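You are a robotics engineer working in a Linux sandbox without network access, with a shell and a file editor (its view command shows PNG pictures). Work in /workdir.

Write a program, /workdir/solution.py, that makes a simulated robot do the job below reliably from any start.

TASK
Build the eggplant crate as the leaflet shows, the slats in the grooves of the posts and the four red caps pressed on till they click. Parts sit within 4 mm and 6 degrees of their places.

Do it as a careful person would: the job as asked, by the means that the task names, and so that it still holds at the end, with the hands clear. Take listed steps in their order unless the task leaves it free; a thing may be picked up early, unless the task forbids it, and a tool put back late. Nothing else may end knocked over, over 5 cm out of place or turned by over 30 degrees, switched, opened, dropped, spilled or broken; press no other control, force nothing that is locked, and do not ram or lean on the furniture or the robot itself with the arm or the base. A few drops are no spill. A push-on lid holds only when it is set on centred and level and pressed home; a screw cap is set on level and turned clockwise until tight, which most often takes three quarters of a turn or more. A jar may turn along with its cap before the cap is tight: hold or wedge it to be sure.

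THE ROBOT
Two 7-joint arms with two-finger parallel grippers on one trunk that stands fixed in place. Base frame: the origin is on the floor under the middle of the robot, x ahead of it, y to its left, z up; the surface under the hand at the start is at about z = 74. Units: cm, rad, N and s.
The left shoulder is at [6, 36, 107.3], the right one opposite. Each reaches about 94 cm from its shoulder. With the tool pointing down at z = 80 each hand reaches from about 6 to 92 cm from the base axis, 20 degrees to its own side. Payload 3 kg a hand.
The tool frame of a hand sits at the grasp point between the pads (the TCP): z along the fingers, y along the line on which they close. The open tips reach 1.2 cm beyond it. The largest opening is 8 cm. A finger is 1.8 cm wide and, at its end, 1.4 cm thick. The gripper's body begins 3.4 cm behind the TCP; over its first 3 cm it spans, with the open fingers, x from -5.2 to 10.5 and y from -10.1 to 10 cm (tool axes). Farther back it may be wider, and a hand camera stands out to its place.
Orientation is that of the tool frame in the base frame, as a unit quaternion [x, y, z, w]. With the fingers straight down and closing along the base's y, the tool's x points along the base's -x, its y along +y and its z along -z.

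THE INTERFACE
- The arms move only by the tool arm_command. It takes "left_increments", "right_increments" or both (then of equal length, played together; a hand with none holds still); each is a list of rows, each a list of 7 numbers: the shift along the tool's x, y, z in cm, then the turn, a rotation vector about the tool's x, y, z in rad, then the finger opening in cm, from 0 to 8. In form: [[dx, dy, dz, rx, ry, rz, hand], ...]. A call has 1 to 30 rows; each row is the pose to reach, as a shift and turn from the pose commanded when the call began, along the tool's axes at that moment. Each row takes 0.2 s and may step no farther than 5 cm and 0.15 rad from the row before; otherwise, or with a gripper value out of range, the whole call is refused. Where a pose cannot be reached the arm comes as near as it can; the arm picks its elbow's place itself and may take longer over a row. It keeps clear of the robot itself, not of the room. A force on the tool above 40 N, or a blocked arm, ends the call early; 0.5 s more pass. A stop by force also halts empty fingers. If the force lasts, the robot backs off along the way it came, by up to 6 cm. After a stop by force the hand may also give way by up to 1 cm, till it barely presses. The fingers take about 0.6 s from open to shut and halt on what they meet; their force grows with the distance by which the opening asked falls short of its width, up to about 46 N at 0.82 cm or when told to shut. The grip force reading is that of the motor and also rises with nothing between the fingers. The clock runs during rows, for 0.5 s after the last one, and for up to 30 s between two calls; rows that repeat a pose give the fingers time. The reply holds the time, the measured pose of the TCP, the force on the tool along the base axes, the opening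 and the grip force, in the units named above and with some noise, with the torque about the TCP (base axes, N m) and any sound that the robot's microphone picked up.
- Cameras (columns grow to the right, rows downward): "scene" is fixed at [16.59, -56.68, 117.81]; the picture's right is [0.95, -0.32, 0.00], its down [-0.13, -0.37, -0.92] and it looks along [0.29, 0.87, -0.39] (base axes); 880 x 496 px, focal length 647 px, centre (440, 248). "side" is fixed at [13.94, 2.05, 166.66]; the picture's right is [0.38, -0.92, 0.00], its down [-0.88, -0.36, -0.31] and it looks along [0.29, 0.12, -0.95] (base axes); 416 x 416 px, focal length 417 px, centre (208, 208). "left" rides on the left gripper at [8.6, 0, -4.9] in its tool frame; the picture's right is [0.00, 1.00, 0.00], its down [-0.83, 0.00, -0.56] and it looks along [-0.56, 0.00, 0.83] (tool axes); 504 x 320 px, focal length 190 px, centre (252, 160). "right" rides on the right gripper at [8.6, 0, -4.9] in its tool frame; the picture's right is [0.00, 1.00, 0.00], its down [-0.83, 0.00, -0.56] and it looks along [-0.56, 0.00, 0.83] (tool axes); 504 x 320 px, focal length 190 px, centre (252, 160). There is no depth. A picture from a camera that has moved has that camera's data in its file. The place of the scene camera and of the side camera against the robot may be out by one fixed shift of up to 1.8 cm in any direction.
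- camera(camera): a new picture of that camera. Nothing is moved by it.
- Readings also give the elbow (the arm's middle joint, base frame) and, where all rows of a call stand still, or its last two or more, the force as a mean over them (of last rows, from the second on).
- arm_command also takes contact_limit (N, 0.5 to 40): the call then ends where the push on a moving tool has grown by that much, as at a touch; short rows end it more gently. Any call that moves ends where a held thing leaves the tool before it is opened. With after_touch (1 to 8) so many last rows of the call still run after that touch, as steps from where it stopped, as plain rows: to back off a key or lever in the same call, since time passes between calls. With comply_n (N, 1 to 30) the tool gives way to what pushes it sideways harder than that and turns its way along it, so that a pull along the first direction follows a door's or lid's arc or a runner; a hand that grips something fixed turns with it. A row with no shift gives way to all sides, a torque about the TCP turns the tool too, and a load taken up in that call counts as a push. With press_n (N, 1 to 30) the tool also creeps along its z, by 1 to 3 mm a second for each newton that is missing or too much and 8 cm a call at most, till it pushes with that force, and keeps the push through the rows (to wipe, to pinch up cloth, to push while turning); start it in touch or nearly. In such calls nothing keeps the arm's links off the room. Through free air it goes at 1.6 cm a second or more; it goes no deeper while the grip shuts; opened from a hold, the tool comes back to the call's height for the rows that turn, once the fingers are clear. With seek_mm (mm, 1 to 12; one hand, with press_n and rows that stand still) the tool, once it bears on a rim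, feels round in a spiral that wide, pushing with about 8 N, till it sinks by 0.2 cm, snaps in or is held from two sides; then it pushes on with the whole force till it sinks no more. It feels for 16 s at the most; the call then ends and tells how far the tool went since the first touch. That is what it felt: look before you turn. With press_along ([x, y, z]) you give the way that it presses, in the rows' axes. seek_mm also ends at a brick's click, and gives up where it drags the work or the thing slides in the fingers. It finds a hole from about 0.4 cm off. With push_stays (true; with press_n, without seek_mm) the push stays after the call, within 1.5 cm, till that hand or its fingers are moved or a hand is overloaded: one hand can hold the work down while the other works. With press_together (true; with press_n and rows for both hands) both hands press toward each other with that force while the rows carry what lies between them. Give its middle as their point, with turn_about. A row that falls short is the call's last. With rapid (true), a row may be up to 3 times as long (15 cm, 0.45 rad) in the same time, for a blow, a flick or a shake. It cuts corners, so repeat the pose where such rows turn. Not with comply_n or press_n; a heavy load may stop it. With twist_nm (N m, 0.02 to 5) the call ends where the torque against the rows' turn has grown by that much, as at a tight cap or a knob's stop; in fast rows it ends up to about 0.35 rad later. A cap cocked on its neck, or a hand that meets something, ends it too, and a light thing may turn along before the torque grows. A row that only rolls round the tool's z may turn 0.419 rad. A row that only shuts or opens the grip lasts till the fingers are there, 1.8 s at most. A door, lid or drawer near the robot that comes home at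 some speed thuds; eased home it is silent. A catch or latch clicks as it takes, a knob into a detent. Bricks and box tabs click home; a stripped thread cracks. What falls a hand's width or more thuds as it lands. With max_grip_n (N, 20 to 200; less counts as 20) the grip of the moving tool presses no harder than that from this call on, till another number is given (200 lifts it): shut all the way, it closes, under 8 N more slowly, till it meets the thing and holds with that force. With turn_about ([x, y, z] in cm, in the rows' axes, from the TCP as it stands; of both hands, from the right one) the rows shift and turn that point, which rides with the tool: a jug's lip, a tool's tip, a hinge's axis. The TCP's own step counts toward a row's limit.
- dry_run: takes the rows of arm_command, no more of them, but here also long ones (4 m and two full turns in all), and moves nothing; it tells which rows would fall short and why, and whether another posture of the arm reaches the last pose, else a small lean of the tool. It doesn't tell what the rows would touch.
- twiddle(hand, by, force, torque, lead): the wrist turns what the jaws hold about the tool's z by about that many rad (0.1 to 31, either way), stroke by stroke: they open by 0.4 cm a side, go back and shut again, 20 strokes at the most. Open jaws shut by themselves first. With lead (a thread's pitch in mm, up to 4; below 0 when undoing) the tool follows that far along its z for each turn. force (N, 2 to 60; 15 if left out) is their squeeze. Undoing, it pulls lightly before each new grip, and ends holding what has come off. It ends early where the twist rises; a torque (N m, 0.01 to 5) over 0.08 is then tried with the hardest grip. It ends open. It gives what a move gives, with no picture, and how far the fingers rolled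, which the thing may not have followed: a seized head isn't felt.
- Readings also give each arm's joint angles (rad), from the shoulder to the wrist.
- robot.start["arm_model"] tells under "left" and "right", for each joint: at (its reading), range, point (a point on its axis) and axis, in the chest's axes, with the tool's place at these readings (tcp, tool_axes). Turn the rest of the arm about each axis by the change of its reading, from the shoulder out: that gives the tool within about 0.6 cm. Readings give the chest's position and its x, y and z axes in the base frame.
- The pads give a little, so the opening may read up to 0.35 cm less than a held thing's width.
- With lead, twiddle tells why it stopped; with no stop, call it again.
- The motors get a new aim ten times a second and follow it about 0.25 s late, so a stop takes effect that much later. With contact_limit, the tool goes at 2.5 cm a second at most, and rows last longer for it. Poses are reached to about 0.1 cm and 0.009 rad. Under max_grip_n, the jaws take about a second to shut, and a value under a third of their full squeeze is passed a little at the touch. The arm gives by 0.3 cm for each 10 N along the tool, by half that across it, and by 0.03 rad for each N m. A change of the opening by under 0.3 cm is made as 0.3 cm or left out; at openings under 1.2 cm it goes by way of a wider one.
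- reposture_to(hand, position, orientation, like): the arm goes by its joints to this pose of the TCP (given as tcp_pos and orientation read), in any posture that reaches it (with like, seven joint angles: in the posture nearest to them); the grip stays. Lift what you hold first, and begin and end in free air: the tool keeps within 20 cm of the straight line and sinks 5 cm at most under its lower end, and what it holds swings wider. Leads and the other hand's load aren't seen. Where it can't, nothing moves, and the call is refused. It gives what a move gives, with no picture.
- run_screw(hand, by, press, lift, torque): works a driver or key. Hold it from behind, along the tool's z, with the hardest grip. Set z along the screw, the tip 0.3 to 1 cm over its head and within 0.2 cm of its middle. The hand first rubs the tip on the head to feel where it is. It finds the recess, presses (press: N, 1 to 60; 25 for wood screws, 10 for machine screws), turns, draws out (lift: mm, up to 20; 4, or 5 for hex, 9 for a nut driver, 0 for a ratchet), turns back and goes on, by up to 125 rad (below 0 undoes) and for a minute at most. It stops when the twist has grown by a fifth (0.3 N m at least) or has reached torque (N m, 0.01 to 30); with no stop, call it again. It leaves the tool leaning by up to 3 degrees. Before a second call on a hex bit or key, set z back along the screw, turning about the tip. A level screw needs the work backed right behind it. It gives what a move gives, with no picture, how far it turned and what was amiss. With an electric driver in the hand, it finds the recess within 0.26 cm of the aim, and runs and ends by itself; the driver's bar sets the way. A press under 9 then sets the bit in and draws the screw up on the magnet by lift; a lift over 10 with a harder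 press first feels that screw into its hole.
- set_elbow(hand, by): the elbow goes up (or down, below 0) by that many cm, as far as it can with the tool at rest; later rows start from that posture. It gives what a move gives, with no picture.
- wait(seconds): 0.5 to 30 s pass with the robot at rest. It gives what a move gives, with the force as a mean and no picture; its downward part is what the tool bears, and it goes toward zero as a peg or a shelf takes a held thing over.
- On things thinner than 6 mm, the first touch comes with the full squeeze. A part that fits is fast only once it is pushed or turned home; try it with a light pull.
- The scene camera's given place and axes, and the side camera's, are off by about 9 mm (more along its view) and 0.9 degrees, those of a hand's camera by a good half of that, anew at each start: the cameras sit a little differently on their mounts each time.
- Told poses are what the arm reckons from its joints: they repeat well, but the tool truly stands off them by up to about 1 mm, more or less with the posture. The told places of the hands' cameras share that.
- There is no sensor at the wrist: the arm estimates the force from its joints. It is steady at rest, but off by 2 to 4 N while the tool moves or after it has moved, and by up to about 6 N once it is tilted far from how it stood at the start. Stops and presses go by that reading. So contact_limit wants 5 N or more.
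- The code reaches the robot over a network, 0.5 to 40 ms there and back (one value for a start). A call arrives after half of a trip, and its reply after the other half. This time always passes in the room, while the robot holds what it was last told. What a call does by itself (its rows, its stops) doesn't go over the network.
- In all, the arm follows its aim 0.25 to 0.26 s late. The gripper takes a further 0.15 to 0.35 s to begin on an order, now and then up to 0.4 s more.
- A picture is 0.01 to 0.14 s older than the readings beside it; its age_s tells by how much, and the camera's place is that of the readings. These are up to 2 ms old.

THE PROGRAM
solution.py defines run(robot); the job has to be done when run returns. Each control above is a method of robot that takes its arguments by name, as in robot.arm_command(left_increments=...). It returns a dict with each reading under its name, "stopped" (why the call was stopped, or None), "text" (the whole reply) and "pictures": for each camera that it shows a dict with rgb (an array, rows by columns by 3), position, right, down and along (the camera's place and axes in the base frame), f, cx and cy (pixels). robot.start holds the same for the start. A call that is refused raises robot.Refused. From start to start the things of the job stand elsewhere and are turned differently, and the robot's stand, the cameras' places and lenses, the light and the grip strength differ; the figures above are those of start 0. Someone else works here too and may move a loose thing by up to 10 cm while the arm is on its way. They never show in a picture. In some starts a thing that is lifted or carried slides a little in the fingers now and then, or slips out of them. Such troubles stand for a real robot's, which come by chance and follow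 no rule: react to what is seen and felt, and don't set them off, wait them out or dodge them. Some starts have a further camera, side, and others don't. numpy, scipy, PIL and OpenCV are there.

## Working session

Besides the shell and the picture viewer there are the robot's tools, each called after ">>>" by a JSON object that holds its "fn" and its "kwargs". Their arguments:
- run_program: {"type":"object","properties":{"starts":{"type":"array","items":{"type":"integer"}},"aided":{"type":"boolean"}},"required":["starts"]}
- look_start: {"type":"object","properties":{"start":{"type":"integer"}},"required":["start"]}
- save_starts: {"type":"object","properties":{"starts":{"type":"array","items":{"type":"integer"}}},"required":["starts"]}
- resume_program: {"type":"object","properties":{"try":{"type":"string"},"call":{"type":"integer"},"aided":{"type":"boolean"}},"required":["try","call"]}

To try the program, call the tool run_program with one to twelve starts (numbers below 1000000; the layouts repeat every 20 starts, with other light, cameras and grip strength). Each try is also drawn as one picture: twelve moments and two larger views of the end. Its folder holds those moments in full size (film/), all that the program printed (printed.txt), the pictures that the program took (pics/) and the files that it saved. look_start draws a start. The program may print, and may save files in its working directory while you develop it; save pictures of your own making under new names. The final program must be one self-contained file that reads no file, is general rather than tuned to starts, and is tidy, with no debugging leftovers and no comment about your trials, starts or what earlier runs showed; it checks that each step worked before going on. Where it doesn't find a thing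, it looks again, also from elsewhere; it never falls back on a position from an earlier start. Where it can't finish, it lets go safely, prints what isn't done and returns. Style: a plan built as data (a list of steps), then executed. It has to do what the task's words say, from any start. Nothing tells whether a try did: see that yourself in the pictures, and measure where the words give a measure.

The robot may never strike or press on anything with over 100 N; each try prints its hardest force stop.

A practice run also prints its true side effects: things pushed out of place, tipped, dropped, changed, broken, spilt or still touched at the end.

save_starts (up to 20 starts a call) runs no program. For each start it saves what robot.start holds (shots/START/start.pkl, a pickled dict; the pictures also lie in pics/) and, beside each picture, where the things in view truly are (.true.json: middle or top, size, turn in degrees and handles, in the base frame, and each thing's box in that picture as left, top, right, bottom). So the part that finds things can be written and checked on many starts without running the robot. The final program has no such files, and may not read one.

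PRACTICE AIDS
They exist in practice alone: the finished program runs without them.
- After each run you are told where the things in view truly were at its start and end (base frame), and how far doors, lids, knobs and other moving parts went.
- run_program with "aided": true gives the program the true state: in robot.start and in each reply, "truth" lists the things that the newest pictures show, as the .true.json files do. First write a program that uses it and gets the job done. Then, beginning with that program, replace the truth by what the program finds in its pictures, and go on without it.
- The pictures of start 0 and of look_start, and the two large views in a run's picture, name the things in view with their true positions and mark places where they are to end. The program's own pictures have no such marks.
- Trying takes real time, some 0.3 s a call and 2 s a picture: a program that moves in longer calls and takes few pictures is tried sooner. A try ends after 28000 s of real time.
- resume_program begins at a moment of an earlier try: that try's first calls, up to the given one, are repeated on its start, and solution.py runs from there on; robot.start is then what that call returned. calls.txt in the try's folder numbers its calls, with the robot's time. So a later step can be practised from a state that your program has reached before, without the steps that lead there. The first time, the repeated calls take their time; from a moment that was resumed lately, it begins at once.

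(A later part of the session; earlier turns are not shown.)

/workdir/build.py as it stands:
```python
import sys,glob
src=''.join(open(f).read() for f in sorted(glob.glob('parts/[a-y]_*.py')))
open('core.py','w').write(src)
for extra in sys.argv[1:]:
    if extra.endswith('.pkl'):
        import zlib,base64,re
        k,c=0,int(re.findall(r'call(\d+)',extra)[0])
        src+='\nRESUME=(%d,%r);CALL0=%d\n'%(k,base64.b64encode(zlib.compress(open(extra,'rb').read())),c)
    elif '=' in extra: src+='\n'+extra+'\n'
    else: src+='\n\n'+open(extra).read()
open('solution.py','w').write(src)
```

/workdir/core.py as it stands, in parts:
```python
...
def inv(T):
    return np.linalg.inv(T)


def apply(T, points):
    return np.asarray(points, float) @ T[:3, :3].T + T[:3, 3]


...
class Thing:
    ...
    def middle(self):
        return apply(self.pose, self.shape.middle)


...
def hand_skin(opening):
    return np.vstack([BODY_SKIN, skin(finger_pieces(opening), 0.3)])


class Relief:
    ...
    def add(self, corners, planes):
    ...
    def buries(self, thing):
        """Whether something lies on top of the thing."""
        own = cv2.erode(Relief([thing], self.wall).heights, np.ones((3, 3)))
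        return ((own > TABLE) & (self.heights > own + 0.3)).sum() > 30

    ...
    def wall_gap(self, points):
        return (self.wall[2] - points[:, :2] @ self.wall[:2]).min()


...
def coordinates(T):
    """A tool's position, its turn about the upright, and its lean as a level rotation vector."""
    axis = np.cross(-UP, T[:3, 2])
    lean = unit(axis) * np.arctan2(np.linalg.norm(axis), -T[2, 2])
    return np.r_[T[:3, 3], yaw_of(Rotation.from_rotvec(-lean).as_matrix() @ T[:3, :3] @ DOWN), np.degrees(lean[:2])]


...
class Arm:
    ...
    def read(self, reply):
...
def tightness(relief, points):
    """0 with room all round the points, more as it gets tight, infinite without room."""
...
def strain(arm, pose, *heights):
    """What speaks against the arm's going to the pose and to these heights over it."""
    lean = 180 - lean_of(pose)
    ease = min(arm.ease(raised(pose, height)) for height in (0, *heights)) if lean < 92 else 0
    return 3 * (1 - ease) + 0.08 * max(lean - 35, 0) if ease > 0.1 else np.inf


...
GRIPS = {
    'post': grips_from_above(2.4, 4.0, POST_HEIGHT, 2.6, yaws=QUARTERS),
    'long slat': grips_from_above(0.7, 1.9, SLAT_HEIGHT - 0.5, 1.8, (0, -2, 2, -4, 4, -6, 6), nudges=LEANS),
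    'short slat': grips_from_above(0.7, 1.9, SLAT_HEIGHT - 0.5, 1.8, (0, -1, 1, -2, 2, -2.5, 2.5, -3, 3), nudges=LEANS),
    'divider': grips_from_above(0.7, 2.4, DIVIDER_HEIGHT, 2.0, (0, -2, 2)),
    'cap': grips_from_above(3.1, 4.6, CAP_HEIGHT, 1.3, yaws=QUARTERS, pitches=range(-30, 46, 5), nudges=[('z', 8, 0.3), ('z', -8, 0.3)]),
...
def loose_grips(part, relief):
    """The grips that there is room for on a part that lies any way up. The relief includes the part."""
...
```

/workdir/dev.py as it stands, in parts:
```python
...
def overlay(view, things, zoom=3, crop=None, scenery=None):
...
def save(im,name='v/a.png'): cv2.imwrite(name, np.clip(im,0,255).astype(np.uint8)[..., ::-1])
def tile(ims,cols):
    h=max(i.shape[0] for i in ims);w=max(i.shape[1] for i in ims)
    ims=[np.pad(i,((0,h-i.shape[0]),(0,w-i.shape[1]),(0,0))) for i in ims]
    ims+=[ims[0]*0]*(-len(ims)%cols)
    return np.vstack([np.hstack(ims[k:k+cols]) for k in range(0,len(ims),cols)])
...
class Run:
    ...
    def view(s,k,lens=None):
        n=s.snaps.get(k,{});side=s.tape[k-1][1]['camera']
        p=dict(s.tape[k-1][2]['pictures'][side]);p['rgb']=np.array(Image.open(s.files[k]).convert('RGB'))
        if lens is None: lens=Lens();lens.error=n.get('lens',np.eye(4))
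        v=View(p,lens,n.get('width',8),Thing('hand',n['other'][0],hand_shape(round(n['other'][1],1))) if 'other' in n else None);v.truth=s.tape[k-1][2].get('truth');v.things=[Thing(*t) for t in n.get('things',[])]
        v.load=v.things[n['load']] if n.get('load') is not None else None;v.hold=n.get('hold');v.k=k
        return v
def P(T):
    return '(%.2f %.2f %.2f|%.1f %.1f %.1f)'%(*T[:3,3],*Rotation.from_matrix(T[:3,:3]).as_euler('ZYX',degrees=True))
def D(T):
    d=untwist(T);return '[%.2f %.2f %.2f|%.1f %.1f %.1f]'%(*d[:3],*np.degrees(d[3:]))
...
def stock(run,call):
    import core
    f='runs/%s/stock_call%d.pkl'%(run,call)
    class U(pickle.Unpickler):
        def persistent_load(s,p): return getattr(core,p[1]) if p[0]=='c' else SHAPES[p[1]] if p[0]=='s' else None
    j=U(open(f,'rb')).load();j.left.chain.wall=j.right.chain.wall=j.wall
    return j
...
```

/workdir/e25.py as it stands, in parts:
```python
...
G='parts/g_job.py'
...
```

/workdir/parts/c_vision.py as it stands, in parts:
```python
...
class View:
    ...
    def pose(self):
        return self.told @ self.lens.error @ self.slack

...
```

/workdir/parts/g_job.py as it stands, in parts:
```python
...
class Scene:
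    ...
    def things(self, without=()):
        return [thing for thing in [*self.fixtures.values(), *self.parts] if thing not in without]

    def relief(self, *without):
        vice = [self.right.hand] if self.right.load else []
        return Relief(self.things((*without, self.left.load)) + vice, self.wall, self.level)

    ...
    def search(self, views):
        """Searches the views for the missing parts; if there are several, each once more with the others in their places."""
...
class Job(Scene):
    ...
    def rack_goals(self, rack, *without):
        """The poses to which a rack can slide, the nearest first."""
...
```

```bash
cd /workdir && cat > t82.py <<'E'
import sys
from dev import *
ims=[]
for d,ks in (('029_start131',(240,256)),('029_start128',(805,821))):
    r=Run(d);c=[k for k in r.calls if ks[0]<=k<=ks[1]];print(c)
    for k in (c[-4],c[-1]):
        v=r.view(k);im=overlay(v,[],2,(70,10,440,300));cv2.putText(im,d[-3:]+' '+str(k),(5,20),0,0.7,(255,255,0),2);ims.append(im)
save(tile(ims,2))
E
python t82.py; cat parts/f_plan.py
```

```text
[241, 244, 247, 250, 253, 256]
[806, 809, 812, 815, 818, 821]


# ------------------------------------------------------------------ grips

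def tightness(relief, points):
    """0 with room all round the points, more as it gets tight, infinite without room."""
    gap = relief.wall_gap(points)
    for cost, margin in ((0, 0.875), (1, 0.5), (3, 0.25)):
        if gap > margin and relief.rise(points, margin) < -0.2:
            return cost
    return np.inf


def strain(arm, pose, *heights):
    """What speaks against the arm's going to the pose and to these heights over it."""
    lean = 180 - lean_of(pose)
    ease = min(arm.ease(raised(pose, height)) for height in (0, *heights)) if lean < 92 else 0
    return 3 * (1 - ease) + 0.08 * max(lean - 35, 0) if ease > 0.1 else np.inf


class Grip:
    """A way to take a thing. tool: the tool's pose in its frame; nudge: how the shutting fingers turn it first.

    A grip that isn't firm may leave the thing at any angle in the fingers. A shallow one needs the tips right down on what it lies on."""

    def __init__(self, tool, nudge, width, opening, cost, firm=True, shallow=False):
        self.tool, self.approach, self.width, self.opening = tool, nudge @ tool, width, round(opening, 1)
        self.cost, self.firm, self.shallow = cost, firm, shallow


def grips_from_above(width, opening, top, bite, along=(0,), across=(0,), yaws=(0, 180), pitches=range(-30, 31, 5), nudges=()):
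    """Grips whose tips go as far as bite under the top. A nudge is (axis, degrees, extra opening)."""
    grips = []
    for x, y, yaw, pitch, (axis, angle, extra) in itertools.product(along, across, yaws, pitches, [('x', 0, 0), *nudges]):
        tips = 1.2 * np.cos(np.radians(pitch)) + 0.9 * abs(np.sin(np.radians(pitch)))
        cost = 0.25 * np.hypot(x, y) + 0.04 * abs(pitch - 5) + 4 * extra
        grips.append(Grip(tool_pose(x, y, top - bite + tips, yaw, pitch), turn(axis, angle), width, opening + extra, cost))
    return sorted(grips, key=lambda grip: grip.cost)


def rack_grips(length, count):
    """Grips on the teeth beside a rack's slots."""
    across = [y + aside for y in rack_slots(count - 1) for aside in (0, -0.5, 0.5)] + [side * (RACK_PITCH * count / 2 + 0.3) for side in SIGNS]
    return grips_from_above(1.0, 3.0, 2.07, 1.0, (0.8 - length / 2, length / 2 - 0.8), across, (90, 270), range(-30, 31, 10))


LEANS = [('x', 5, 0.3), ('x', -5, 0.3)]

# The grips for things that stand as they should.
GRIPS = {
    'post': grips_from_above(2.4, 4.0, POST_HEIGHT, 2.6, yaws=QUARTERS),
    'long slat': grips_from_above(0.7, 1.9, SLAT_HEIGHT - 0.5, 1.8, (0, -2, 2, -4, 4, -6, 6), nudges=LEANS),
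    'short slat': grips_from_above(0.7, 1.9, SLAT_HEIGHT - 0.5, 1.8, (0, -1, 1, -2, 2, -2.5, 2.5, -3, 3), nudges=LEANS),
    'divider': grips_from_above(0.7, 2.4, DIVIDER_HEIGHT, 2.0, (0, -2, 2)),
    'cap': grips_from_above(3.1, 4.6, CAP_HEIGHT, 1.3, yaws=QUARTERS, pitches=range(-30, 46, 5), nudges=[('z', 8, 0.3), ('z', -8, 0.3)]),
    'long rack': rack_grips(LONG, 4),
    'short rack': rack_grips(SHORT, 5),
}


class Pinch:
    """Two opposite faces of a part, round a point between them. The fingers set them square if they are off by less than give."""

    def __init__(self, kind, axis, width, point, give=-1):
        self.axis, self.width, self.point, self.give = np.eye(3)[axis], width, np.array(point, float), give
        grid = np.mgrid[-2.45:2.5:0.1, -2.45:2.5:0.1].reshape(2, -1).T @ np.delete(np.eye(3), axis, 0) + point
        self.faces = [face[SHAPES[kind].depth(face) > 0] for face in (grid + side * (width / 2 - 0.1) * self.axis for side in SIGNS)]

    def area(self, tool):
        """How much of the faces, in square cm, the pads of a tool at this pose would cover."""
        seen = [apply(inv(tool), face) for face in self.faces]
        return 0.01 * min(((abs(face[:, 0]) < 0.9) & (abs(face[:, 2] - 0.3) < 0.9)).sum() for face in seen)


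def slat_pinches(kind, length):
    places = np.linspace(1.1 - length / 2, length / 2 - 1.1, int(length / 1.6))
    return [Pinch(kind, 1, 0.7, (x, 0, SLAT_HEIGHT / 2), 22) for x in places] + \
           [Pinch(kind, 2, 3.4 if abs(x) < length / 2 - 2.4 else SLAT_HEIGHT, (x, 0, SLAT_HEIGHT / 2)) for x in places]


PINCHES = {
    'post': [Pinch('post', axis, 2.4, (0, 0, z), 9) for axis in (0, 1) for z in (1.0, 3.0, 5.0, 7.0, 8.6)],
    'long slat': slat_pinches('long slat', LONG),
    'short slat': slat_pinches('short slat', SHORT),
    'divider': [Pinch('divider', 1, 0.7, (x, 0, z), 22) for x in (-4.4, -2, 0, 2, 4.4) for z in (1.2, 4.1, 7.0)],
    'cap': [Pinch('cap', axis, 3.1, (0, 0, z), 9) for axis in (0, 1) for z in (0.2, 0.8, 1.45)] + [Pinch('cap', 2, CAP_HEIGHT, (0, 0, 0.78))],
}


def loose_grips(part, relief):
    """The grips that there is room for on a part that lies any way up. The relief includes the part."""
    grips, skews = [], (0, -8, 8, -25, 25, 45) if part.kind == 'cap' else (0, -8, 8)
    for pinch, side in itertools.product(PINCHES[part.kind], SIGNS):
        point, axis = apply(part.pose, pinch.point), part.pose[:3, :3] @ pinch.axis * side
        slope, yaw = np.degrees(np.arcsin(axis[2].clip(-1, 1))), np.degrees(np.arctan2(-axis[0], axis[1]))
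        rolls = {round(slope - np.clip(slope, -less, less)) for less in (0, 8, 20, 50)}
        for roll, skew, pitch in itertools.product([roll for roll in rolls if abs(roll) < 35], skews, range(-60, 61, 10)):
            axes = turn('z', yaw + skew) @ turn('x', roll) @ turn('y', pitch) @ frame(DOWN)
            off = np.degrees(np.arccos(min(axes[:3, 1] @ axis, 1)))
            way = unit(UP - axes[2, 1] * axes[:3, 1])
            for extra in (1.3, 2.2, 3.2)[:1 + int(off > 5) + int(off > 15)] if off < 52 else ():
                opening = round(pinch.width + extra, 1)
                rise = max(relief.rise(apply(shift(*point) @ axes, hand_skin(opening)), 0.25) + 0.22, 0)
                approach = inv(part.pose) @ shift(*(point + way * rise / way[2])) @ axes
                area = pinch.area(approach) if rise < 3.5 else 0
                if area > 0.25:
                    firm, middle = off <= pinch.give and area > 0.8, shift(*pinch.point)
                    squaring = unit(np.cross(pinch.axis * side, approach[:3, 1])) * np.radians(off) * (off < 40 or pinch.width < 1)
                    nudge = middle @ twist(np.r_[0, 0, 0, squaring]) @ inv(middle)
                    cost = 0.2 * np.linalg.norm(point - part.middle) + 0.03 * abs(pitch) + 0.08 * (off + abs(roll)) + 3 * max(1.8 - area, 0)
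                    grips.append(Grip(inv(nudge) @ approach, nudge, pinch.width, opening, cost, firm, rise > 0 and area < 1.2))
                    break
    return sorted(grips, key=lambda grip: grip.cost)


def lying(part):
    """The part as it would lie flat on the bare table."""
    axes = part.pose[:3, {'post': [0, 1], 'cap': [0, 1, 2]}.get(part.kind, [1])].T
    axis = max([*axes, *-axes], key=lambda axis: axis[2])
    pose = twist(np.r_[part.middle, unit(np.cross(axis, UP)) * np.arccos(min(axis[2], 1))]) @ shift(*-part.middle) @ part.pose
    return Thing(part.kind, shift(z=TABLE - apply(pose, part.shape.corners)[:, 2].min()) @ pose)


def heading(part):
    """The way that a part's length runs over the table, in degrees."""
    x, y, _ = part.pose[:3, np.ptp(part.shape.corners, axis=0).argmax()]
    return np.degrees(np.arctan2(y, x))


def touches(part, alone):
    """Tool poses that set the fingertips on top of a part, the best first. alone: the part's own relief."""
    long_way = np.eye(3)[np.ptp(part.shape.corners, axis=0).argmax()] * (part.shape.radius - 2.6)
    for pitch, along, yaw in itertools.product((0, 20, -20, 40), (0, -0.8, 0.8), range(0, 360, 30)):
        spot = apply(part.pose, part.shape.middle + along * long_way) * (1, 1, 0)
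        yield tool_pose(*spot[:2], alone.rise(spot[None], 1.5), heading(part) + yaw, pitch) @ shift(0.9 * np.sign(pitch), 0, -1.2)


def shortest_way(yaw, passable, arrived, step=1.5, most=24):
    """The fewest level shifts, on a grid turned by yaw, that lead over passable ones to one that has arrived."""
    axes, ways, queue = step * turn('z', yaw)[:2, :2], {(0, 0): []}, [(0, 0)]
    for cell in queue:
        if len(ways[cell]) > 1 and arrived(*axes @ cell):
            return ways[cell]
        for move in sorted(itertools.product((-1, 0, 1), repeat=2), key=lambda move: np.hypot(*move)):
            near = cell[0] + move[0], cell[1] + move[1]
            if near not in ways and len(ways[cell]) < most:
                ways[near] = ways[cell] + [shift(*axes @ near)]
                queue += [near] * bool(passable(*axes @ near))
    return None


# ------------------------------------------------------------------ places for parts

class Seat:
    """The place of a part on a base: the floor, a rack or, with None, the table. entry: how far over it the part first meets that."""

    def __init__(self, name, kind, pose, entry, base='floor', posts=(), may_fall=0.0, turns=None, cost=0.0):
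        self.name, self.kind, self.pose, self.entry, self.base = name, kind, pose, entry, base
        self.posts, self.may_fall, self.turns, self.cost = posts, may_fall, turns or ALIKE[kind], cost

    def ways_in(self, pose, tool):
        """Ways for the tool, from just over the seat at this pose till the part is caught in it; tool: its pose at the very end.

        A slat goes between the posts one end first, and leans on that post while the other end follows."""
        if len(self.posts) < 2:
            return [[raised(tool, self.entry + 0.25), raised(tool, max(self.entry - 0.6, 0))]]
        tilt = np.degrees(0.9 / np.ptp(SHAPES[self.kind].corners[:, 0]))
        stops = (-0.2, 0.75, tilt), (-0.2, 0, tilt), (0.2, 0, tilt), (0.2, -0.9, tilt), (0, -1.4, 0)
        return [[pose @ shift(end * x, 0, self.entry + z) @ turn('y', end * angle) @ inv(pose) @ tool for x, z, angle in stops] for end in SIGNS]

    def release(self, relief, tool, opening):
        """What speaks against letting go with the tool at this pose, and how much higher it must stay for want of room."""
        best = (np.inf, self.may_fall)
        for height in np.arange(0, self.may_fall + 0.01, 0.4):
            if 2 * height < best[0]:
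                cost = tightness(relief, apply(raised(tool, height), hand_skin(round(opening, 1)))) + 2 * height
                best = (cost, height) if cost < best[0] else best
        return best


VICE = frame(np.array([(0, 0, 1), (1, 0, 0), (0, 1, 0)]).T, (47, 2, 99))


class Vice(Seat):
    """The right hand, held level and rolled by some degrees, as a place for a slat: it takes the slat's end, to turn it on edge."""

    def __init__(self, kind, roll):
        self.tool, corners = VICE @ turn('z', roll), SHAPES[kind].corners
        pose = self.tool @ turn('y', -90) @ shift(corners[:, 0].max() - 1.0, 0, -corners[:, 2].max() / 2)
        super().__init__('right hand', kind, pose, 0, None, cost=3)
        self.hand = cKDTree(apply(self.tool, hand_skin(2.6)))

    def release(self, relief, tool, opening):
        gap = self.hand.query(apply(tool, hand_skin(round(opening, 1))[::3]), distance_upper_bound=3)[0].min()
        return (max(3 - gap, 0) + 0.06 * (180 - lean_of(tool)) if gap > 0.9 else np.inf), 0.0


def rack_seats(kind):
    entry, turns = (TENON, turns_of(kind, QUARTERS)) if kind == 'post' else (1.3, None)
    return [Seat('rack', kind, place, entry, rack, turns=turns, cost=2)
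            for rack, held in RACKS.items() if kind in dict(held) for _, place in held]


def table_seats(kind, spot):
    """Ways to lay a part down at a spot on the table, the more costly the farther it then is from standing as it should."""
    shape, seats = SHAPES[kind], []
    lies = {'post': [(90, 15)], 'cap': [(0, 6), (90, 16), (180, 31)]}.get(kind, [(0, 10), (90, 25)])
    for (tilt, cost), yaw in itertools.product(lies, range(0, 360, 30)):
        pose = turn('z', yaw) @ turn('y' if kind in ('post', 'cap') else 'x', tilt) @ shift(*-shape.middle)
        pose = shift(*spot, TABLE - apply(pose, shape.corners)[:, 2].min()) @ pose
        seats.append(Seat('table', kind, pose, 0.5, None, may_fall=0.8, turns=turns_of(kind, QUARTERS) if kind == 'post' else None, cost=cost))
    return seats


def post_seat(a, b):
    yaw = {(-1, -1): 0, (1, -1): 90, (1, 1): 180, (-1, 1): -90}[a, b]
    return Seat(('post', a, b), 'post', upright(a * CORNER[0], b * CORNER[1], DECK, yaw), TENON)


def slat_seat(length, side, ring):
    kind, z = length + ' slat', ring * SLAT_HEIGHT
    pose = upright(0, side * CORNER[1], DECK + z) if length == 'long' else upright(side * CORNER[0], 0, DECK + z, 90)
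    posts = [('post', end, side) if length == 'long' else ('post', side, end) for end in SIGNS]
    return Seat((kind, side, ring), kind, pose, POST_HEIGHT - z, posts=posts, may_fall=4.0 if ring == 0 else 0.0)


def cap_seat(a, b):
    pose = shift(a * CORNER[0], b * CORNER[1], DECK + POST_HEIGHT - CAP_DEPTH)
    return Seat(('cap', a, b), 'cap', pose, CAP_DEPTH, posts=[('post', a, b)])


# ------------------------------------------------------------------ the plan

CORNERS = list(itertools.product(SIGNS, SIGNS))

PLAN = [
    ('survey',),
    *(('fit_part', post_seat(*corner)) for corner in CORNERS),
    *(('fit_part', slat_seat(length, side, ring)) for ring in (0, 1) for length in ('long', 'short') for side in SIGNS),
    ('fit_part', Seat(('divider',), 'divider', upright(0, 0, DECK, 90), POST_HEIGHT)),
    ('restore_racks',),
    *(('fit_part', cap_seat(*corner)) for corner in CORNERS),
    ('restore_racks',),
    ('clear_hands',),
]

SEATS = [step[1] for step in PLAN if step[0] == 'fit_part']
MAX_MISHAPS = 10                        # in a row, without a further part set in
```

View /workdir/v/a.png

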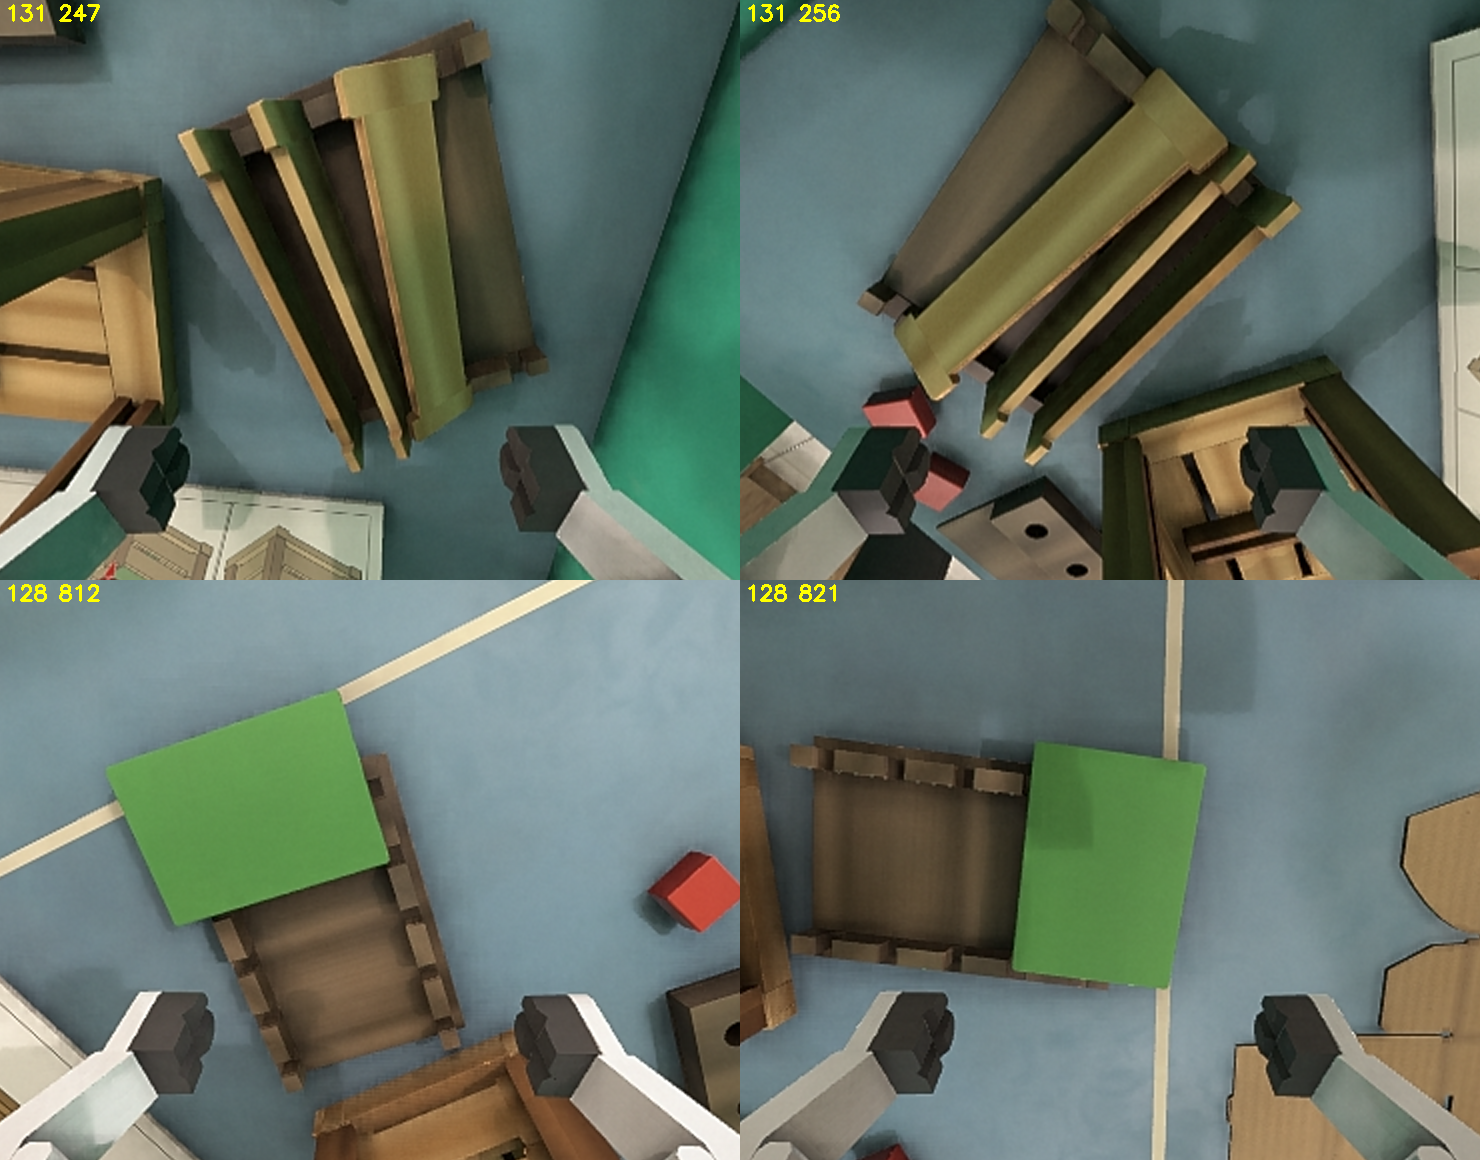

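```bash
cd /workdir && cat > t83.py <<'E'
import glob,re,collections
n=0;c=collections.Counter();S=0
for d in sorted(glob.glob('runs/02[0-9]_start*')+glob.glob('runs/01[0-9]_start*')):
    try: L=open(d+'/log.txt').read().splitlines()
    except: continue
    if not L or 'survey' not in L[0] or len(L)<500: continue
    n+=1;inj=False;got=[]
    for i,l in enumerate(L):
        if 'NOTE drop' in l: inj=True
        m=re.search(r'!! Trouble in \w+ the (.*) slipped',l)
        if m and '!! Trouble' not in L[i-1]:
            if not inj: got.append(m.group(1));c[m.group(1)]+=1
            inj=False
    if got: S+=1;print(d[5:],got)
print(n,S,c)
E
python t83.py | tail -40; cat t48.py
```

```text
014_start1 ['short slat']
017_start14 ['cap', 'cap']
018_start14 ['cap']
018_start51 ['long slat']
020_start13 ['long slat']
022_start61 ['short slat']
022_start76 ['short slat']
022_start79 ['long slat']
026_start82 ['post', 'cap']
026_start84 ['cap']
026_start85 ['post']
026_start92 ['post', 'post', 'post', 'long slat', 'long slat']
026_start93 ['long slat', 'long slat']
027_start101 ['long slat', 'long slat']
027_start102 ['long slat']
027_start111 ['post', 'short slat']
028_start119 ['short slat', 'short slat', 'cap']
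029_start121 ['short slat', 'divider']
029_start128 ['long slat']
90 19 Counter({'long slat': 11, 'short slat': 7, 'cap': 6, 'post': 6, 'divider': 1})
from dev import *
import sys
j=stock(sys.argv[1],int(sys.argv[2]));j.edge=getattr(j,'edge',44);j.homes={j.fixtures[k]:j.fixtures[k].pose for k in('long rack','short rack')};j.misses=[]
class Stop(Exception): pass
def travel(goal,*a,**k): print('travel',np.round(coordinates(goal),1)); raise Stop
j.left.travel=travel;j.right.retrace=lambda:None
for p in j.parts:
    if j.astray(p) and (p.kind!='cap' or lean_of(p.pose)>20):
        print(p.kind,P(p.pose));t=time.time()
        print(show(j,j.choose([p],j.spare_seats(p),True)),'%.1f'%(time.time()-t))
        for name,f in (('drag',lambda:j.drag(p,0.5)),('unbuild',lambda:j.unbuild(p)),('pull',lambda:j.pull_away(p)),('drag0',lambda:j.drag(p,0))):
            t=time.time()
            try: print(name,f(),end=' ')
            except Stop:
                tb=sys.exc_info()[2]
                while tb:
                    L=tb.tb_frame.f_locals;fn=tb.tb_frame.f_code.co_name
                    if fn=='drag': print(name,[T[:2,3].round(1).tolist() for T in L['way']],end=' ')
                    if fn=='slide': print(name,L['thing'].kind,D(inv(L['thing'].pose)@L['goal']),end=' ')
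                    tb=tb.tb_next
            print('%.1fs'%(time.time()-t))
```

```bash
cd /workdir && cat parts/e_arm.py
```

```text
# ------------------------------------------------------------------ room to move

def skin(pieces, spacing):
    """Points all over the surface of convex pieces."""
    points = []
    for piece in pieces:
        for a, b, c in piece[ConvexHull(piece).simplices]:
            n = int(np.linalg.norm([b - a, c - a, c - b], axis=1).max() / spacing * 1.5) + 1
            u, v = np.array([(i, j) for i in range(n + 1) for j in range(n + 1 - i)]).T / n
            points.append(a + np.outer(u, b - a) + np.outer(v, c - a))
    points = np.vstack(points)
    return np.vstack([*pieces, points[np.unique(np.round(points / spacing), axis=0, return_index=True)[1]]])


BODY_SKIN = np.vstack([skin(HAND_BODY[:4], 0.5), skin(HAND_BODY[4:], 1.2)])


@lru_cache(maxsize=None)
def hand_skin(opening):
    return np.vstack([BODY_SKIN, skin(finger_pieces(opening), 0.3)])


class Relief:
    """The heights of the table and of what stands on it, and the wall beside it."""
    CELL, ORIGIN, SIZE = 0.125, np.array([5.0, -55.0]), (880, 1080)

    def __init__(self, things, wall, level=TABLE):
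        self.wall, self.widened = wall, {}
        self.heights = np.full(self.SIZE, level, np.float32)
        for thing in things:
            for piece, planes in zip(thing.shape.pieces, thing.shape.faces):
                self.add(apply(thing.pose, piece), planes @ inv(thing.pose))

    def cells(self, points):
        return np.clip(np.round((points[:, :2] - self.ORIGIN) / self.CELL).astype(int), 0, np.subtract(self.SIZE, 1))

    def add(self, corners, planes):
        cells = self.cells(corners)
        low, high = cells.min(0), cells.max(0) + 1
        inside = np.zeros(high - low, np.uint8)
        cv2.fillConvexPoly(inside, cv2.convexHull((cells - low)[:, ::-1].astype(np.int32)), 1)
        x, y = (self.ORIGIN[k] + self.CELL * np.arange(low[k], high[k]) for k in (0, 1))
        top = np.full(inside.shape, corners[:, 2].max())
        for a, b, c, d in planes[planes[:, 2] > 0.1]:
            top = np.minimum(top, (self.CELL * (c < 0.45) - d - a * x[:, None] - b * y) / c)
        patch = self.heights[low[0]:high[0], low[1]:high[1]]
        np.maximum(patch, top * inside, out=patch, casting='unsafe')

    def rise(self, points, margin):
        """How far the points must rise to be over everything within the margin beside them; below 0 if they are."""
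        if margin not in self.widened:
            size = 2 * int(round(margin / self.CELL)) + 1
            self.widened[margin] = cv2.dilate(self.heights, cv2.getStructuringElement(cv2.MORPH_ELLIPSE, (size, size)))
        return (self.widened[margin][tuple(self.cells(points).T)] - points[:, 2]).max()

    def buries(self, thing):
        """Whether something lies on top of the thing."""
        own = cv2.erode(Relief([thing], self.wall).heights, np.ones((3, 3)))
        return ((own > TABLE) & (self.heights > own + 0.3)).sum() > 30

    def free_spots(self, radius, edge, count=3):
        """Places on the table with this much room, far from all that is tall, where the left hand works with ease."""
        low, tall = (distance_transform_edt(self.heights[::4, ::4] < TABLE + z) * 4 * self.CELL for z in (0.1, 4))
        grid = self.ORIGIN + 4 * self.CELL * np.moveaxis(np.indices(low.shape), 0, -1)
        to_wall = self.wall[2] - grid @ self.wall[:2]
        room = np.minimum.reduce([low, to_wall, WORK_WIDTH - to_wall, grid[..., 0] - edge])
        merit = np.minimum(room - radius, 3) + np.minimum(np.minimum(tall, to_wall), 13)
        merit -= 0.5 * np.maximum(abs(np.linalg.norm(grid - (6, 36), axis=2) - 52) - 14, 0) + 100 * (room < radius)
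        for _ in range(count):
            spot = grid[np.unravel_index(merit.argmax(), merit.shape)]
            if merit.max() > -10:
                yield spot
            merit[np.linalg.norm(grid - spot, axis=2) < 6] = -100

    def wall_gap(self, points):
        return (self.wall[2] - points[:, :2] @ self.wall[:2]).min()


# ------------------------------------------------------------------ the arms

class Trouble(Exception):
    """A step did not go as planned."""


def tool_pose(x, y, z, yaw=0.0, pitch=0.0, roll=0.0):
    """Fingers down; at yaw 0 they close along y, with the camera toward the robot. Pitch raises the camera's side."""
    return frame(Rotation.from_euler('ZYX', (yaw, pitch, roll), degrees=True).as_matrix() @ DOWN, (x, y, z))


def raised(T, by):
    return shift(z=by) @ T


def coordinates(T):
    """A tool's position, its turn about the upright, and its lean as a level rotation vector."""
    axis = np.cross(-UP, T[:3, 2])
    lean = unit(axis) * np.arctan2(np.linalg.norm(axis), -T[2, 2])
    return np.r_[T[:3, 3], yaw_of(Rotation.from_rotvec(-lean).as_matrix() @ T[:3, :3] @ DOWN), np.degrees(lean[:2])]


def pose_at(c):
    return frame(Rotation.from_rotvec((*c[4:], 0), degrees=True).as_matrix(), c[:3]) @ tool_pose(0, 0, 0, c[3])


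def spaced(stops, step):
    """Coordinates on straight lines through the stops, no more than step and 8 degrees apart."""
    moves = np.diff(stops, axis=0)
    rows = np.maximum(np.linalg.norm(moves[:, :3], axis=1) / step, (abs(moves[:, 3]) + np.linalg.norm(moves[:, 4:], axis=1)) / 8)
    rows = np.r_[0, np.cumsum(rows + 1e-6)]
    marks = np.linspace(0, rows[-1], int(rows[-1]) + 2)
    return np.array([np.interp(marks, rows, column) for column in np.transpose(stops)]).T


def line(start, goal, step=4.0):
    a, b = coordinates(start), coordinates(goal)
    b[3] = a[3] + wrap(b[3] - a[3])
    return [pose_at(c) for c in spaced([a, b], step)[1:]]


def arch(heights):
    """The lowest arch over a row of heights."""
    k = np.arange(len(heights))
    corners = sorted(i for i in ConvexHull(np.c_[[*k, 0, k[-1]], [*heights, 0, 0]]).vertices if i < len(k))
    return np.interp(k, corners, np.take(heights, corners))


class Chain:
    """An arm's joints, to foresee how they will follow the tool."""

    def __init__(self, start, side, wall):
        model, chest = start['arm_model'][side], frame(np.transpose(start['chest axes']), start['chest position'])
        self.zero, (self.low, self.high) = np.array(model['at']), np.transpose(model['range'])
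        self.points, self.axes = apply(chest, model['point']), unit(model['axis'] @ chest[:3, :3].T)
        self.tool, self.wall = chest @ frame(np.transpose(model['tool_axes']), model['tcp']), wall

    def stand(self, joints):
        """The tool's pose, the elbow's place, and how the tool shifts (m) and turns with each joint."""
        T, points, axes = np.eye(4), [], []
        for R, point, axis in zip(Rotation.from_rotvec(self.axes * (joints - self.zero)[:, None]).as_matrix(), self.points, self.axes):
            points.append(apply(T, point))
            axes.append(T[:3, :3] @ axis)
            T = T @ frame(R, point - R @ point)
        T = T @ self.tool
        return T, points[3], np.c_[np.cross(axes, T[:3, 3] - points) / 100, axes].T

    def reach(self, joints, goal):
        """The nearest joint angles that bring the tool to the goal."""
        for _ in range(2):
            T, _, slopes = self.stand(joints)
            miss = np.r_[(goal - T)[:3, 3] / 100, untwist(goal @ inv(T))[3:]]
            joints = joints + slopes.T @ np.linalg.solve(slopes @ slopes.T + 1e-5 * np.eye(6), miss)
        return joints

    def postures(self, joints, poses):
        """The joint angles at each of the poses in turn."""
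        return itertools.islice(itertools.accumulate(poses, self.reach, initial=joints), 1, None)

    def wall_room(self, joints):
        """1 or more with the elbow well clear of the wall, 0 near it."""
        return (self.wall[2] - self.stand(joints)[1][:2] @ self.wall[:2] - 12.6) / 3

    def clear_of_wall(self, joints, poses):
        """The first of the poses, as far as they keep the elbow off the wall."""
        least = min(self.wall_room(joints) - 0.05, -0.07)
        return poses[:sum(1 for _ in itertools.takewhile(lambda now: self.wall_room(now) > least, self.postures(joints, poses)))]

    def elbow_room(self, joints):
        """1 or more with the elbow well clear of the wall and the trunk, 0 near either."""
        elbow = self.stand(joints)[1]
        return min(self.wall_room(joints), (abs(elbow[1]) + max(elbow[0], 0) - 18) / 5)

    def comfort(self, joints):
        """1 or more in an easy posture, 0 near a joint's end, with the wrist straight, or without room for the elbow."""
        return min((np.minimum(joints - self.low, self.high - joints).min() - 0.04) / 0.2, (joints[3] - 0.55) / 0.2,
                   (abs(joints[5]) - 0.08) / 0.2, self.elbow_room(joints))

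    def least_comfort(self, joints, poses):
        """The least comfort on the way through the poses, not counting the way out of an awkward start."""
        start, least = self.comfort(joints), 1.0
        for T, now in zip(poses, map(self.comfort, self.postures(joints, poses))):
            start = max(start, min(now, 1.0))
            least = min(least, now if now < start - 0.1 or T is poses[-1] else 1.0)
            if least < 0:
                break
        return least

    def swings(self, joints):
        """Ways to swing the elbow with the tool at rest, as lists of postures, the shortest first."""
        yield []
        (tool, start, slopes), least, ways = self.stand(joints), min(self.elbow_room(joints), 0.2), []
        for way in np.outer(SIGNS, np.linalg.svd(slopes)[2][-1]):
            now, mark, postures = joints, start, []
            for _ in range(26):
                now = self.reach(now + 0.15 * way, tool)
                _, elbow, slopes = self.stand(now)
                free = np.linalg.svd(slopes)[2][-1]
                way = free * np.sign(free @ way)
                if (np.clip(now, self.low, self.high) != now).any() or self.elbow_room(now) < least or len(postures) > 7:
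                    break
                if np.linalg.norm(elbow - mark) > 3.5:
                    mark, postures = elbow, postures + [now]
                    ways += [postures] * (len(postures) in (1, 2, 4, 6, 8))
        yield from sorted(ways, key=len)


Route = namedtuple('Route', 'lift swing poses')


class Arm:
    UPPER_ARM, FOREARM, WRIST_DROP, WRIST_OFFSET = 32.66, 39.28, 20.7, 8.8

    def __init__(self, robot, side, wall):
        self.robot, self.side, self.sign = robot, side, 1 if side == 'left' else -1
        self.chain, self.lens = Chain(robot.start, side, wall), Lens()
        self.load, self.hold, self.other = None, np.eye(4), None
        self.read(robot.start)
        self.aim, self.opening, self.heard = self.pose, min(self.width, 8.0), ''
        self.trail, self.came_from = [], self.pose

    def read(self, reply):
        self.reply, self.width = reply, reply[self.side + '_grip_width']
        self.elbow, self.joints = np.array(reply[self.side + '_elbow']), np.array(reply[self.side + '_joint angles'])
        self.pose = frame(Rotation.from_quat(reply[self.side + '_orientation']).as_matrix(), reply[self.side + '_tcp_pos'])
        self.carry()
        if self.load and ('left the tool' in reply['text'] or self.width < 0.3):
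            lost, self.load, self.aim = self.load, None, self.pose
            raise Trouble(f'the {lost.kind} slipped out of the fingers')

    def carry(self):
        if self.load:
            self.load.pose = self.pose @ self.hold

    @property
    def hand(self):
        return Thing('hand', self.pose, hand_shape(round(self.width, 1)))

    @property
    def clicked(self):
        return 'snap' in self.heard or 'click' in self.heard

    @property
    def downward(self):
        return (-self.aim[2, :3]).tolist()

    def look(self):
        view = View(self.robot.camera(camera=self.side)['pictures'][self.side], self.lens, self.width, self.other.hand)
        self.pose = view.tool
        self.carry()
        return view

    def ease(self, T):
        """A quick guess at how well the arm gets to this pose with its elbow up: 1 with ease, 0 at its limit."""
        z = T[:3, 2]
        hub = T[:3, 3] - self.WRIST_DROP * z - self.chain.points[0]
        forearm = hub * (1, 1, 0)
        for _ in range(3):
            outward = unit(forearm - (forearm @ z) * z)
            wrist = hub - self.WRIST_OFFSET * outward
            reach, way = np.linalg.norm(wrist), unit(wrist)
            dip = np.arccos(np.clip((reach ** 2 + self.FOREARM ** 2 - self.UPPER_ARM ** 2) / (2 * reach * self.FOREARM), -1, 1)) + 0.21
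            forearm = way * np.cos(dip) - unit(UP - way[2] * way) * np.sin(dip)
        low, high = self.chain.low[6], self.chain.high[6]
        roll = self.sign * np.arctan2(-outward @ T[:3, 1], -outward @ T[:3, 0])
        spare = (high - low) / 2 - abs((roll - (low + high) / 2 + np.pi) % (2 * np.pi) - np.pi)
        return min((reach - 22.0) / 4, (70.5 - reach) / 4, (np.arccos(forearm @ z) - 0.2) / 0.3, (spare - 0.2) / 0.5, 1.0)

    def rows(self, poses):
        return {self.side + '_increments': [[*map(float, untwist(inv(self.aim) @ T)), float(self.opening)] for T in poses]}

    def allows(self, poses):
        """Whether the robot itself sees nothing against these poses."""
        return 'every row is in reach' in self.robot.dry_run(**self.rows(poses[::-1 - len(poses) // 30][::-1]))['text']

    def move(self, poses, opening=None, **options):
        """Goes through the poses. False if the arm stopped short."""
        self.opening, self.heard = self.opening if opening is None else opening, ''
        poses = list(poses) + [poses[-1]] * 2
        while poses:
            count = 28 if len(poses) > 30 else 30
            wanted, poses = poses[:count], poses[count:]
            batch = self.chain.clear_of_wall(self.joints, wanted) or [self.aim]
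            self.read(self.robot.arm_command(**self.rows(batch), **options))
            self.trail += [self.aim] + batch[:np.argmin([sum(apart(T, self.pose)) for T in batch])]
            self.heard += ' '.join(text for text in self.reply['text'].splitlines() if text.startswith('heard'))
            distance, angle = apart(batch[-1], self.pose)
            short = self.reply['stopped'] or 'out of reach' in self.reply['text'] or len(batch) < len(wanted)
            self.aim = self.pose if short or (not poses and (distance > 0.3 or angle > 1.0)) else batch[-1]
            if short:
                return False
        return True

    def go(self, goal, step=4.0, **options):
        return self.move(line(self.aim, goal, step), **options)

    def retrace(self):
        """Goes back, with open fingers, to where its trail began, unless it holds something."""
        if self.load:
            return
        stops = [self.aim] + self.trail[::-1]
        poses = [T for a, b in zip(stops, stops[1:]) if sum(apart(a, b)) > 0.01 for T in line(a, b, 4.5)]
        arrived = not poses or self.move(poses, 8)
        self.trail = [] if arrived else stops[:np.argmin([sum(apart(T, self.pose)) for T in stops]):-1]
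        if not arrived:
            raise Trouble(f'the {self.side} hand stopped on its way back')

    def swing(self, tool, postures):
        """Swings the elbow through the postures, as far as the robot will, with the tool at rest."""
        position, orientation = tool[:3, 3].tolist(), Rotation.from_matrix(tool[:3, :3]).as_quat().tolist()
        with suppress(self.robot.Refused):
            for joints in postures:
                self.read(self.robot.reposture_to(hand=self.side, position=position, orientation=orientation, like=joints.tolist()))
                self.aim = self.pose
                if self.reply['stopped']:
                    raise Trouble(f'the {self.side} elbow stopped on its way')

    def unwind(self):
        """Swings the upper arm upright, and takes the twist out of it."""
        erect = min(([self.joints, *swing][-1] for swing in self.chain.swings(self.joints)), key=lambda joints: abs(joints[1]))
        *_, usual = self.chain.postures(np.r_[erect[0] + erect[2], 0, 0, erect[3:]], [self.aim] * 4)
        self.swing(self.aim, [usual] if erect is self.joints else [erect, usual])

    def true_to(self, goal):
        """The pose to ask for so that the tool, lagging as it does now, ends at the goal."""
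        return goal @ inv(self.pose) @ self.aim

    def grip(self, opening):
        self.move([self.aim] * 3, opening)

    def outline(self, opening):
        """Points on the hand and on its load, which may slide down a little, in the tool frame."""
        if self.load:
            load = apply(self.hold, self.load.shape.points)
            return np.vstack([hand_skin(round(self.width, 1)), load, load + (0, 0, 0.9)])
        return hand_skin(round(max(opening, self.width), 1))

    def gap_to_other(self, poses, opening):
        """How near this hand comes to the other hand, or to its forearm, at these poses."""
        other, points = self.other, self.outline(opening)[::7]
        points = np.vstack([apply(T, points) for T in poses])
        hand = cKDTree(apply(other.pose, other.outline(other.width)[::3])).query(points, distance_upper_bound=6)[0]
        forearm = cKDTree(np.linspace(apply(other.pose, (0, 0, -self.WRIST_DROP)), other.elbow, 20)).query(points)[0]
        return min(hand.min(), forearm.min() - 9)

    def paths(self, goal, ways):
        """Coordinates from here to the goal by each of the ways (lists of x, y), turning early or late and either way round."""
        a, b = coordinates(self.aim), coordinates(goal)
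        angle = wrap(b[3] - a[3])
        for stops, (begin, end), by in itertools.product(ways, ((0, 1), (0.3, 1), (0, 0.6), (0.45, 0.55)), (angle, angle - 360 * np.sign(angle))):
            if self.chain.low[6] - 1.5 < self.joints[6] + self.sign * np.radians(by) < self.chain.high[6] + 1.5:
                corners = np.array([a[:2], *stops, b[:2]])
                along = np.r_[0, np.cumsum(np.linalg.norm(np.diff(corners, axis=0), axis=1) + 1e-3)]
                marks = np.union1d(along / along[-1], (begin, end))
                places = [np.interp(marks * along[-1], along, column) for column in corners.T] + [a[2] + marks * (b[2] - a[2])]
                turns = a[3:] + np.outer(ramp(marks, begin, end), np.r_[by, b[4:] - a[4:]])
                yield spaced(np.c_[np.transpose(places), turns], 1.5)

    def route(self, goal, relief, opening, may_swing=True, ways=(), onward=0.0, berth=None):
        """A route to the goal, just over everything, from which the arm can go onward down; berth: room to leave the other hand."""
        points, step = self.outline(opening), 2.0 if self.load else 3.5
        gap = min(1.0, *(relief.wall_gap(apply(T, points)) - 0.1 for T in (self.aim, goal)))
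        best = (0.0, None)
        for path in self.paths(goal, [*ways, [], [(48, 20 * self.sign)]]):
            outlines = [apply(pose_at(c), points) for c in path]
            if min(relief.wall_gap(outline) for outline in outlines) < gap:
                continue
            path[:, 2] = arch([c[2] + max(relief.rise(outline, 1.5) + 1.5, 0) for c, outline in zip(path, outlines)])
            top, *poses = (pose_at(c) for c in spaced(path, step))
            lift = line(self.aim, top, step) + [top]
            poses += [poses[-1]] + line(poses[-1], goal, step)
            if berth and self.gap_to_other([raised(T, height) for T in poses for height in (0, 5)], opening) < berth:
                break
            if len(self.chain.clear_of_wall(self.joints, lift)) < len(lift):
                lift, poses = [self.aim], lift + poses
            *_, joints = self.chain.postures(self.joints, lift)
            for swing in self.chain.swings(joints) if may_swing else [[]]:
                comfort = self.chain.least_comfort([joints, *swing][-1], poses + line(goal, raised(goal, -onward)))
                if comfort > best[0] and (swing or self.allows(lift + poses)):
                    best = comfort + 0.15, Route(lift, swing, poses)
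                if best[0] > 0.75:
                    break
            if best[0] > 0.4:
                break
        return best[1]

    def follow(self, poses, opening):
        """Goes through the poses, and a little way back if it is stopped."""
        if not self.move(poses, opening):
            self.go(poses[max(np.argmin([sum(apart(T, self.pose)) for T in poses]) - 3, 0)], 2.0)
            raise Trouble(f'the {self.side} hand stopped on its way')

    def get_to(self, goal, relief, opening=None, **wishes):
        """Goes to the goal if there is a route. After a swing of the elbow it plans anew from the posture that it truly has."""
        opening = self.opening if opening is None else opening
        route = self.route(goal, relief, opening, **wishes)
        for _ in range(2):
            if route and route.swing:
                self.follow(route.lift, opening)
                self.swing(route.lift[-1], route.swing)
                route = self.route(goal, relief, opening, False, **wishes) or self.route(goal, relief, opening, **wishes)
        if route is None or route.swing:
            return False
        self.came_from = route.lift[-1]
        self.follow(route.lift + route.poses, opening)
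        return True

    def travel(self, goal, relief, opening=None, **wishes):
        """Goes to the goal. If it finds no way, or the upper arm is twisted, it first unwinds that at a pose in the open."""
        if (self.load or abs(self.joints[2]) < 1.3) and self.get_to(goal, relief, opening, **wishes):
            return
        clearing = tool_pose(53, 18 * self.sign, 104, -45 * self.sign, 10)
        back = raised(self.came_from, max(relief.rise(apply(self.came_from, self.outline(8)), 1.5) + 1.5, 0))
        cleared = self.get_to(clearing, relief, opening) or (self.get_to(back, relief, opening) and self.get_to(clearing, relief, opening))
        if cleared or (not self.load and abs(self.joints[1]) < 0.2):
            self.unwind()
        if not self.get_to(goal, relief, opening, **wishes):
            raise Trouble(f'the {self.side} hand has no free way')
```

```bash
cd /workdir && python build.py >/dev/null && cat > t84.py <<'E'
from dev import *
j=stock('029_start131',256);j.misses=[];j.unsure=False
print('wall',j.wall,j.edge)
for t in j.things():
    if t.middle[1]>25: print(t.kind,P(t.pose),t.middle.round(1))
for p in [p for p in j.parts if p.kind=='long slat' and p not in j.seated.values()]:
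    g=loose_grips(p,j.relief());rel=j.relief(p)
    wall=[rel.wall_gap(apply(p.pose@x.approach,hand_skin(x.opening))) for x in g]
    ti=[tightness(rel,apply(p.pose@x.approach,hand_skin(x.opening))) for x in g]
    st=[strain(j.left,p.pose@x.approach,7,14) for x in g]
    print(P(p.pose),len(g),'best wall gap',max(wall,default=None),'roomy',sum(np.isfinite(ti)),'reach',sum(np.isfinite(st)),'both',sum(np.isfinite(np.add(ti,st))),'buried',rel.buries(p))
    for x,w,a,b in sorted(zip(g,wall,ti,st),key=lambda o:-o[1])[:4]: print('   ',np.round(coordinates(p.pose@x.approach)).astype(int),x.width,x.firm,'%.1f'%w,a,'%.1f'%b)
rack=j.fixtures['long rack'];G=j.rack_goals(rack);print(len(G),[D(inv(rack.pose)@g) for g in G[::max(len(G)//8,1)]])
here=j.relief(rack)
c=[(tightness(here,apply(rack.pose@g.tool,hand_skin(g.opening))),strain(j.left,rack.pose@g.tool,10)) for g in GRIPS['long rack']];print(sum(np.isfinite(sum(x)) for x in c),len(c))
E
python t84.py 2>&1 | head -50
```

```text
wall [-1.66533454e-16  1.00000000e+00  5.81081935e+01] 45.0
long rack (66.70 43.37 73.98|19.8 -0.0 0.0) [66.7 43.4 75. ]
leaflet (84.20 33.49 74.00|-8.2 0.0 0.0) [91.7 32.4 87.7]
long slat (68.42 38.63 74.79|19.8 -0.0 1.0) [68.4 38.6 77. ]
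post (63.38 30.21 75.81|-98.0 0.1 0.0) [63.4 30.2 79.9]
post (75.68 28.51 75.81|172.6 -0.1 -0.1) [75.7 28.5 79.9]
cap (50.16 33.70 74.00|18.1 -0.0 0.0) [50.2 33.7 74.8]
cap (52.14 39.51 74.00|71.9 -0.0 -0.0) [52.1 39.5 74.8]
long slat (65.98 46.42 76.09|-167.8 -0.9 -57.8) [66.4 44.6 77.3]
long slat (67.55 41.05 79.18|-160.3 0.1 168.8) [67.4 41.5 77. ]
(68.42 38.63 74.79|19.8 -0.0 1.0) 0 best wall gap None roomy 0 reach 0 both 0 buried False
(65.98 46.42 76.09|-167.8 -0.9 -57.8) 0 best wall gap None roomy 0 reach 0 both 0 buried False
(67.55 41.05 79.18|-160.3 0.1 168.8) 0 best wall gap None roomy 0 reach 0 both 0 buried True
0 []
5 308
```

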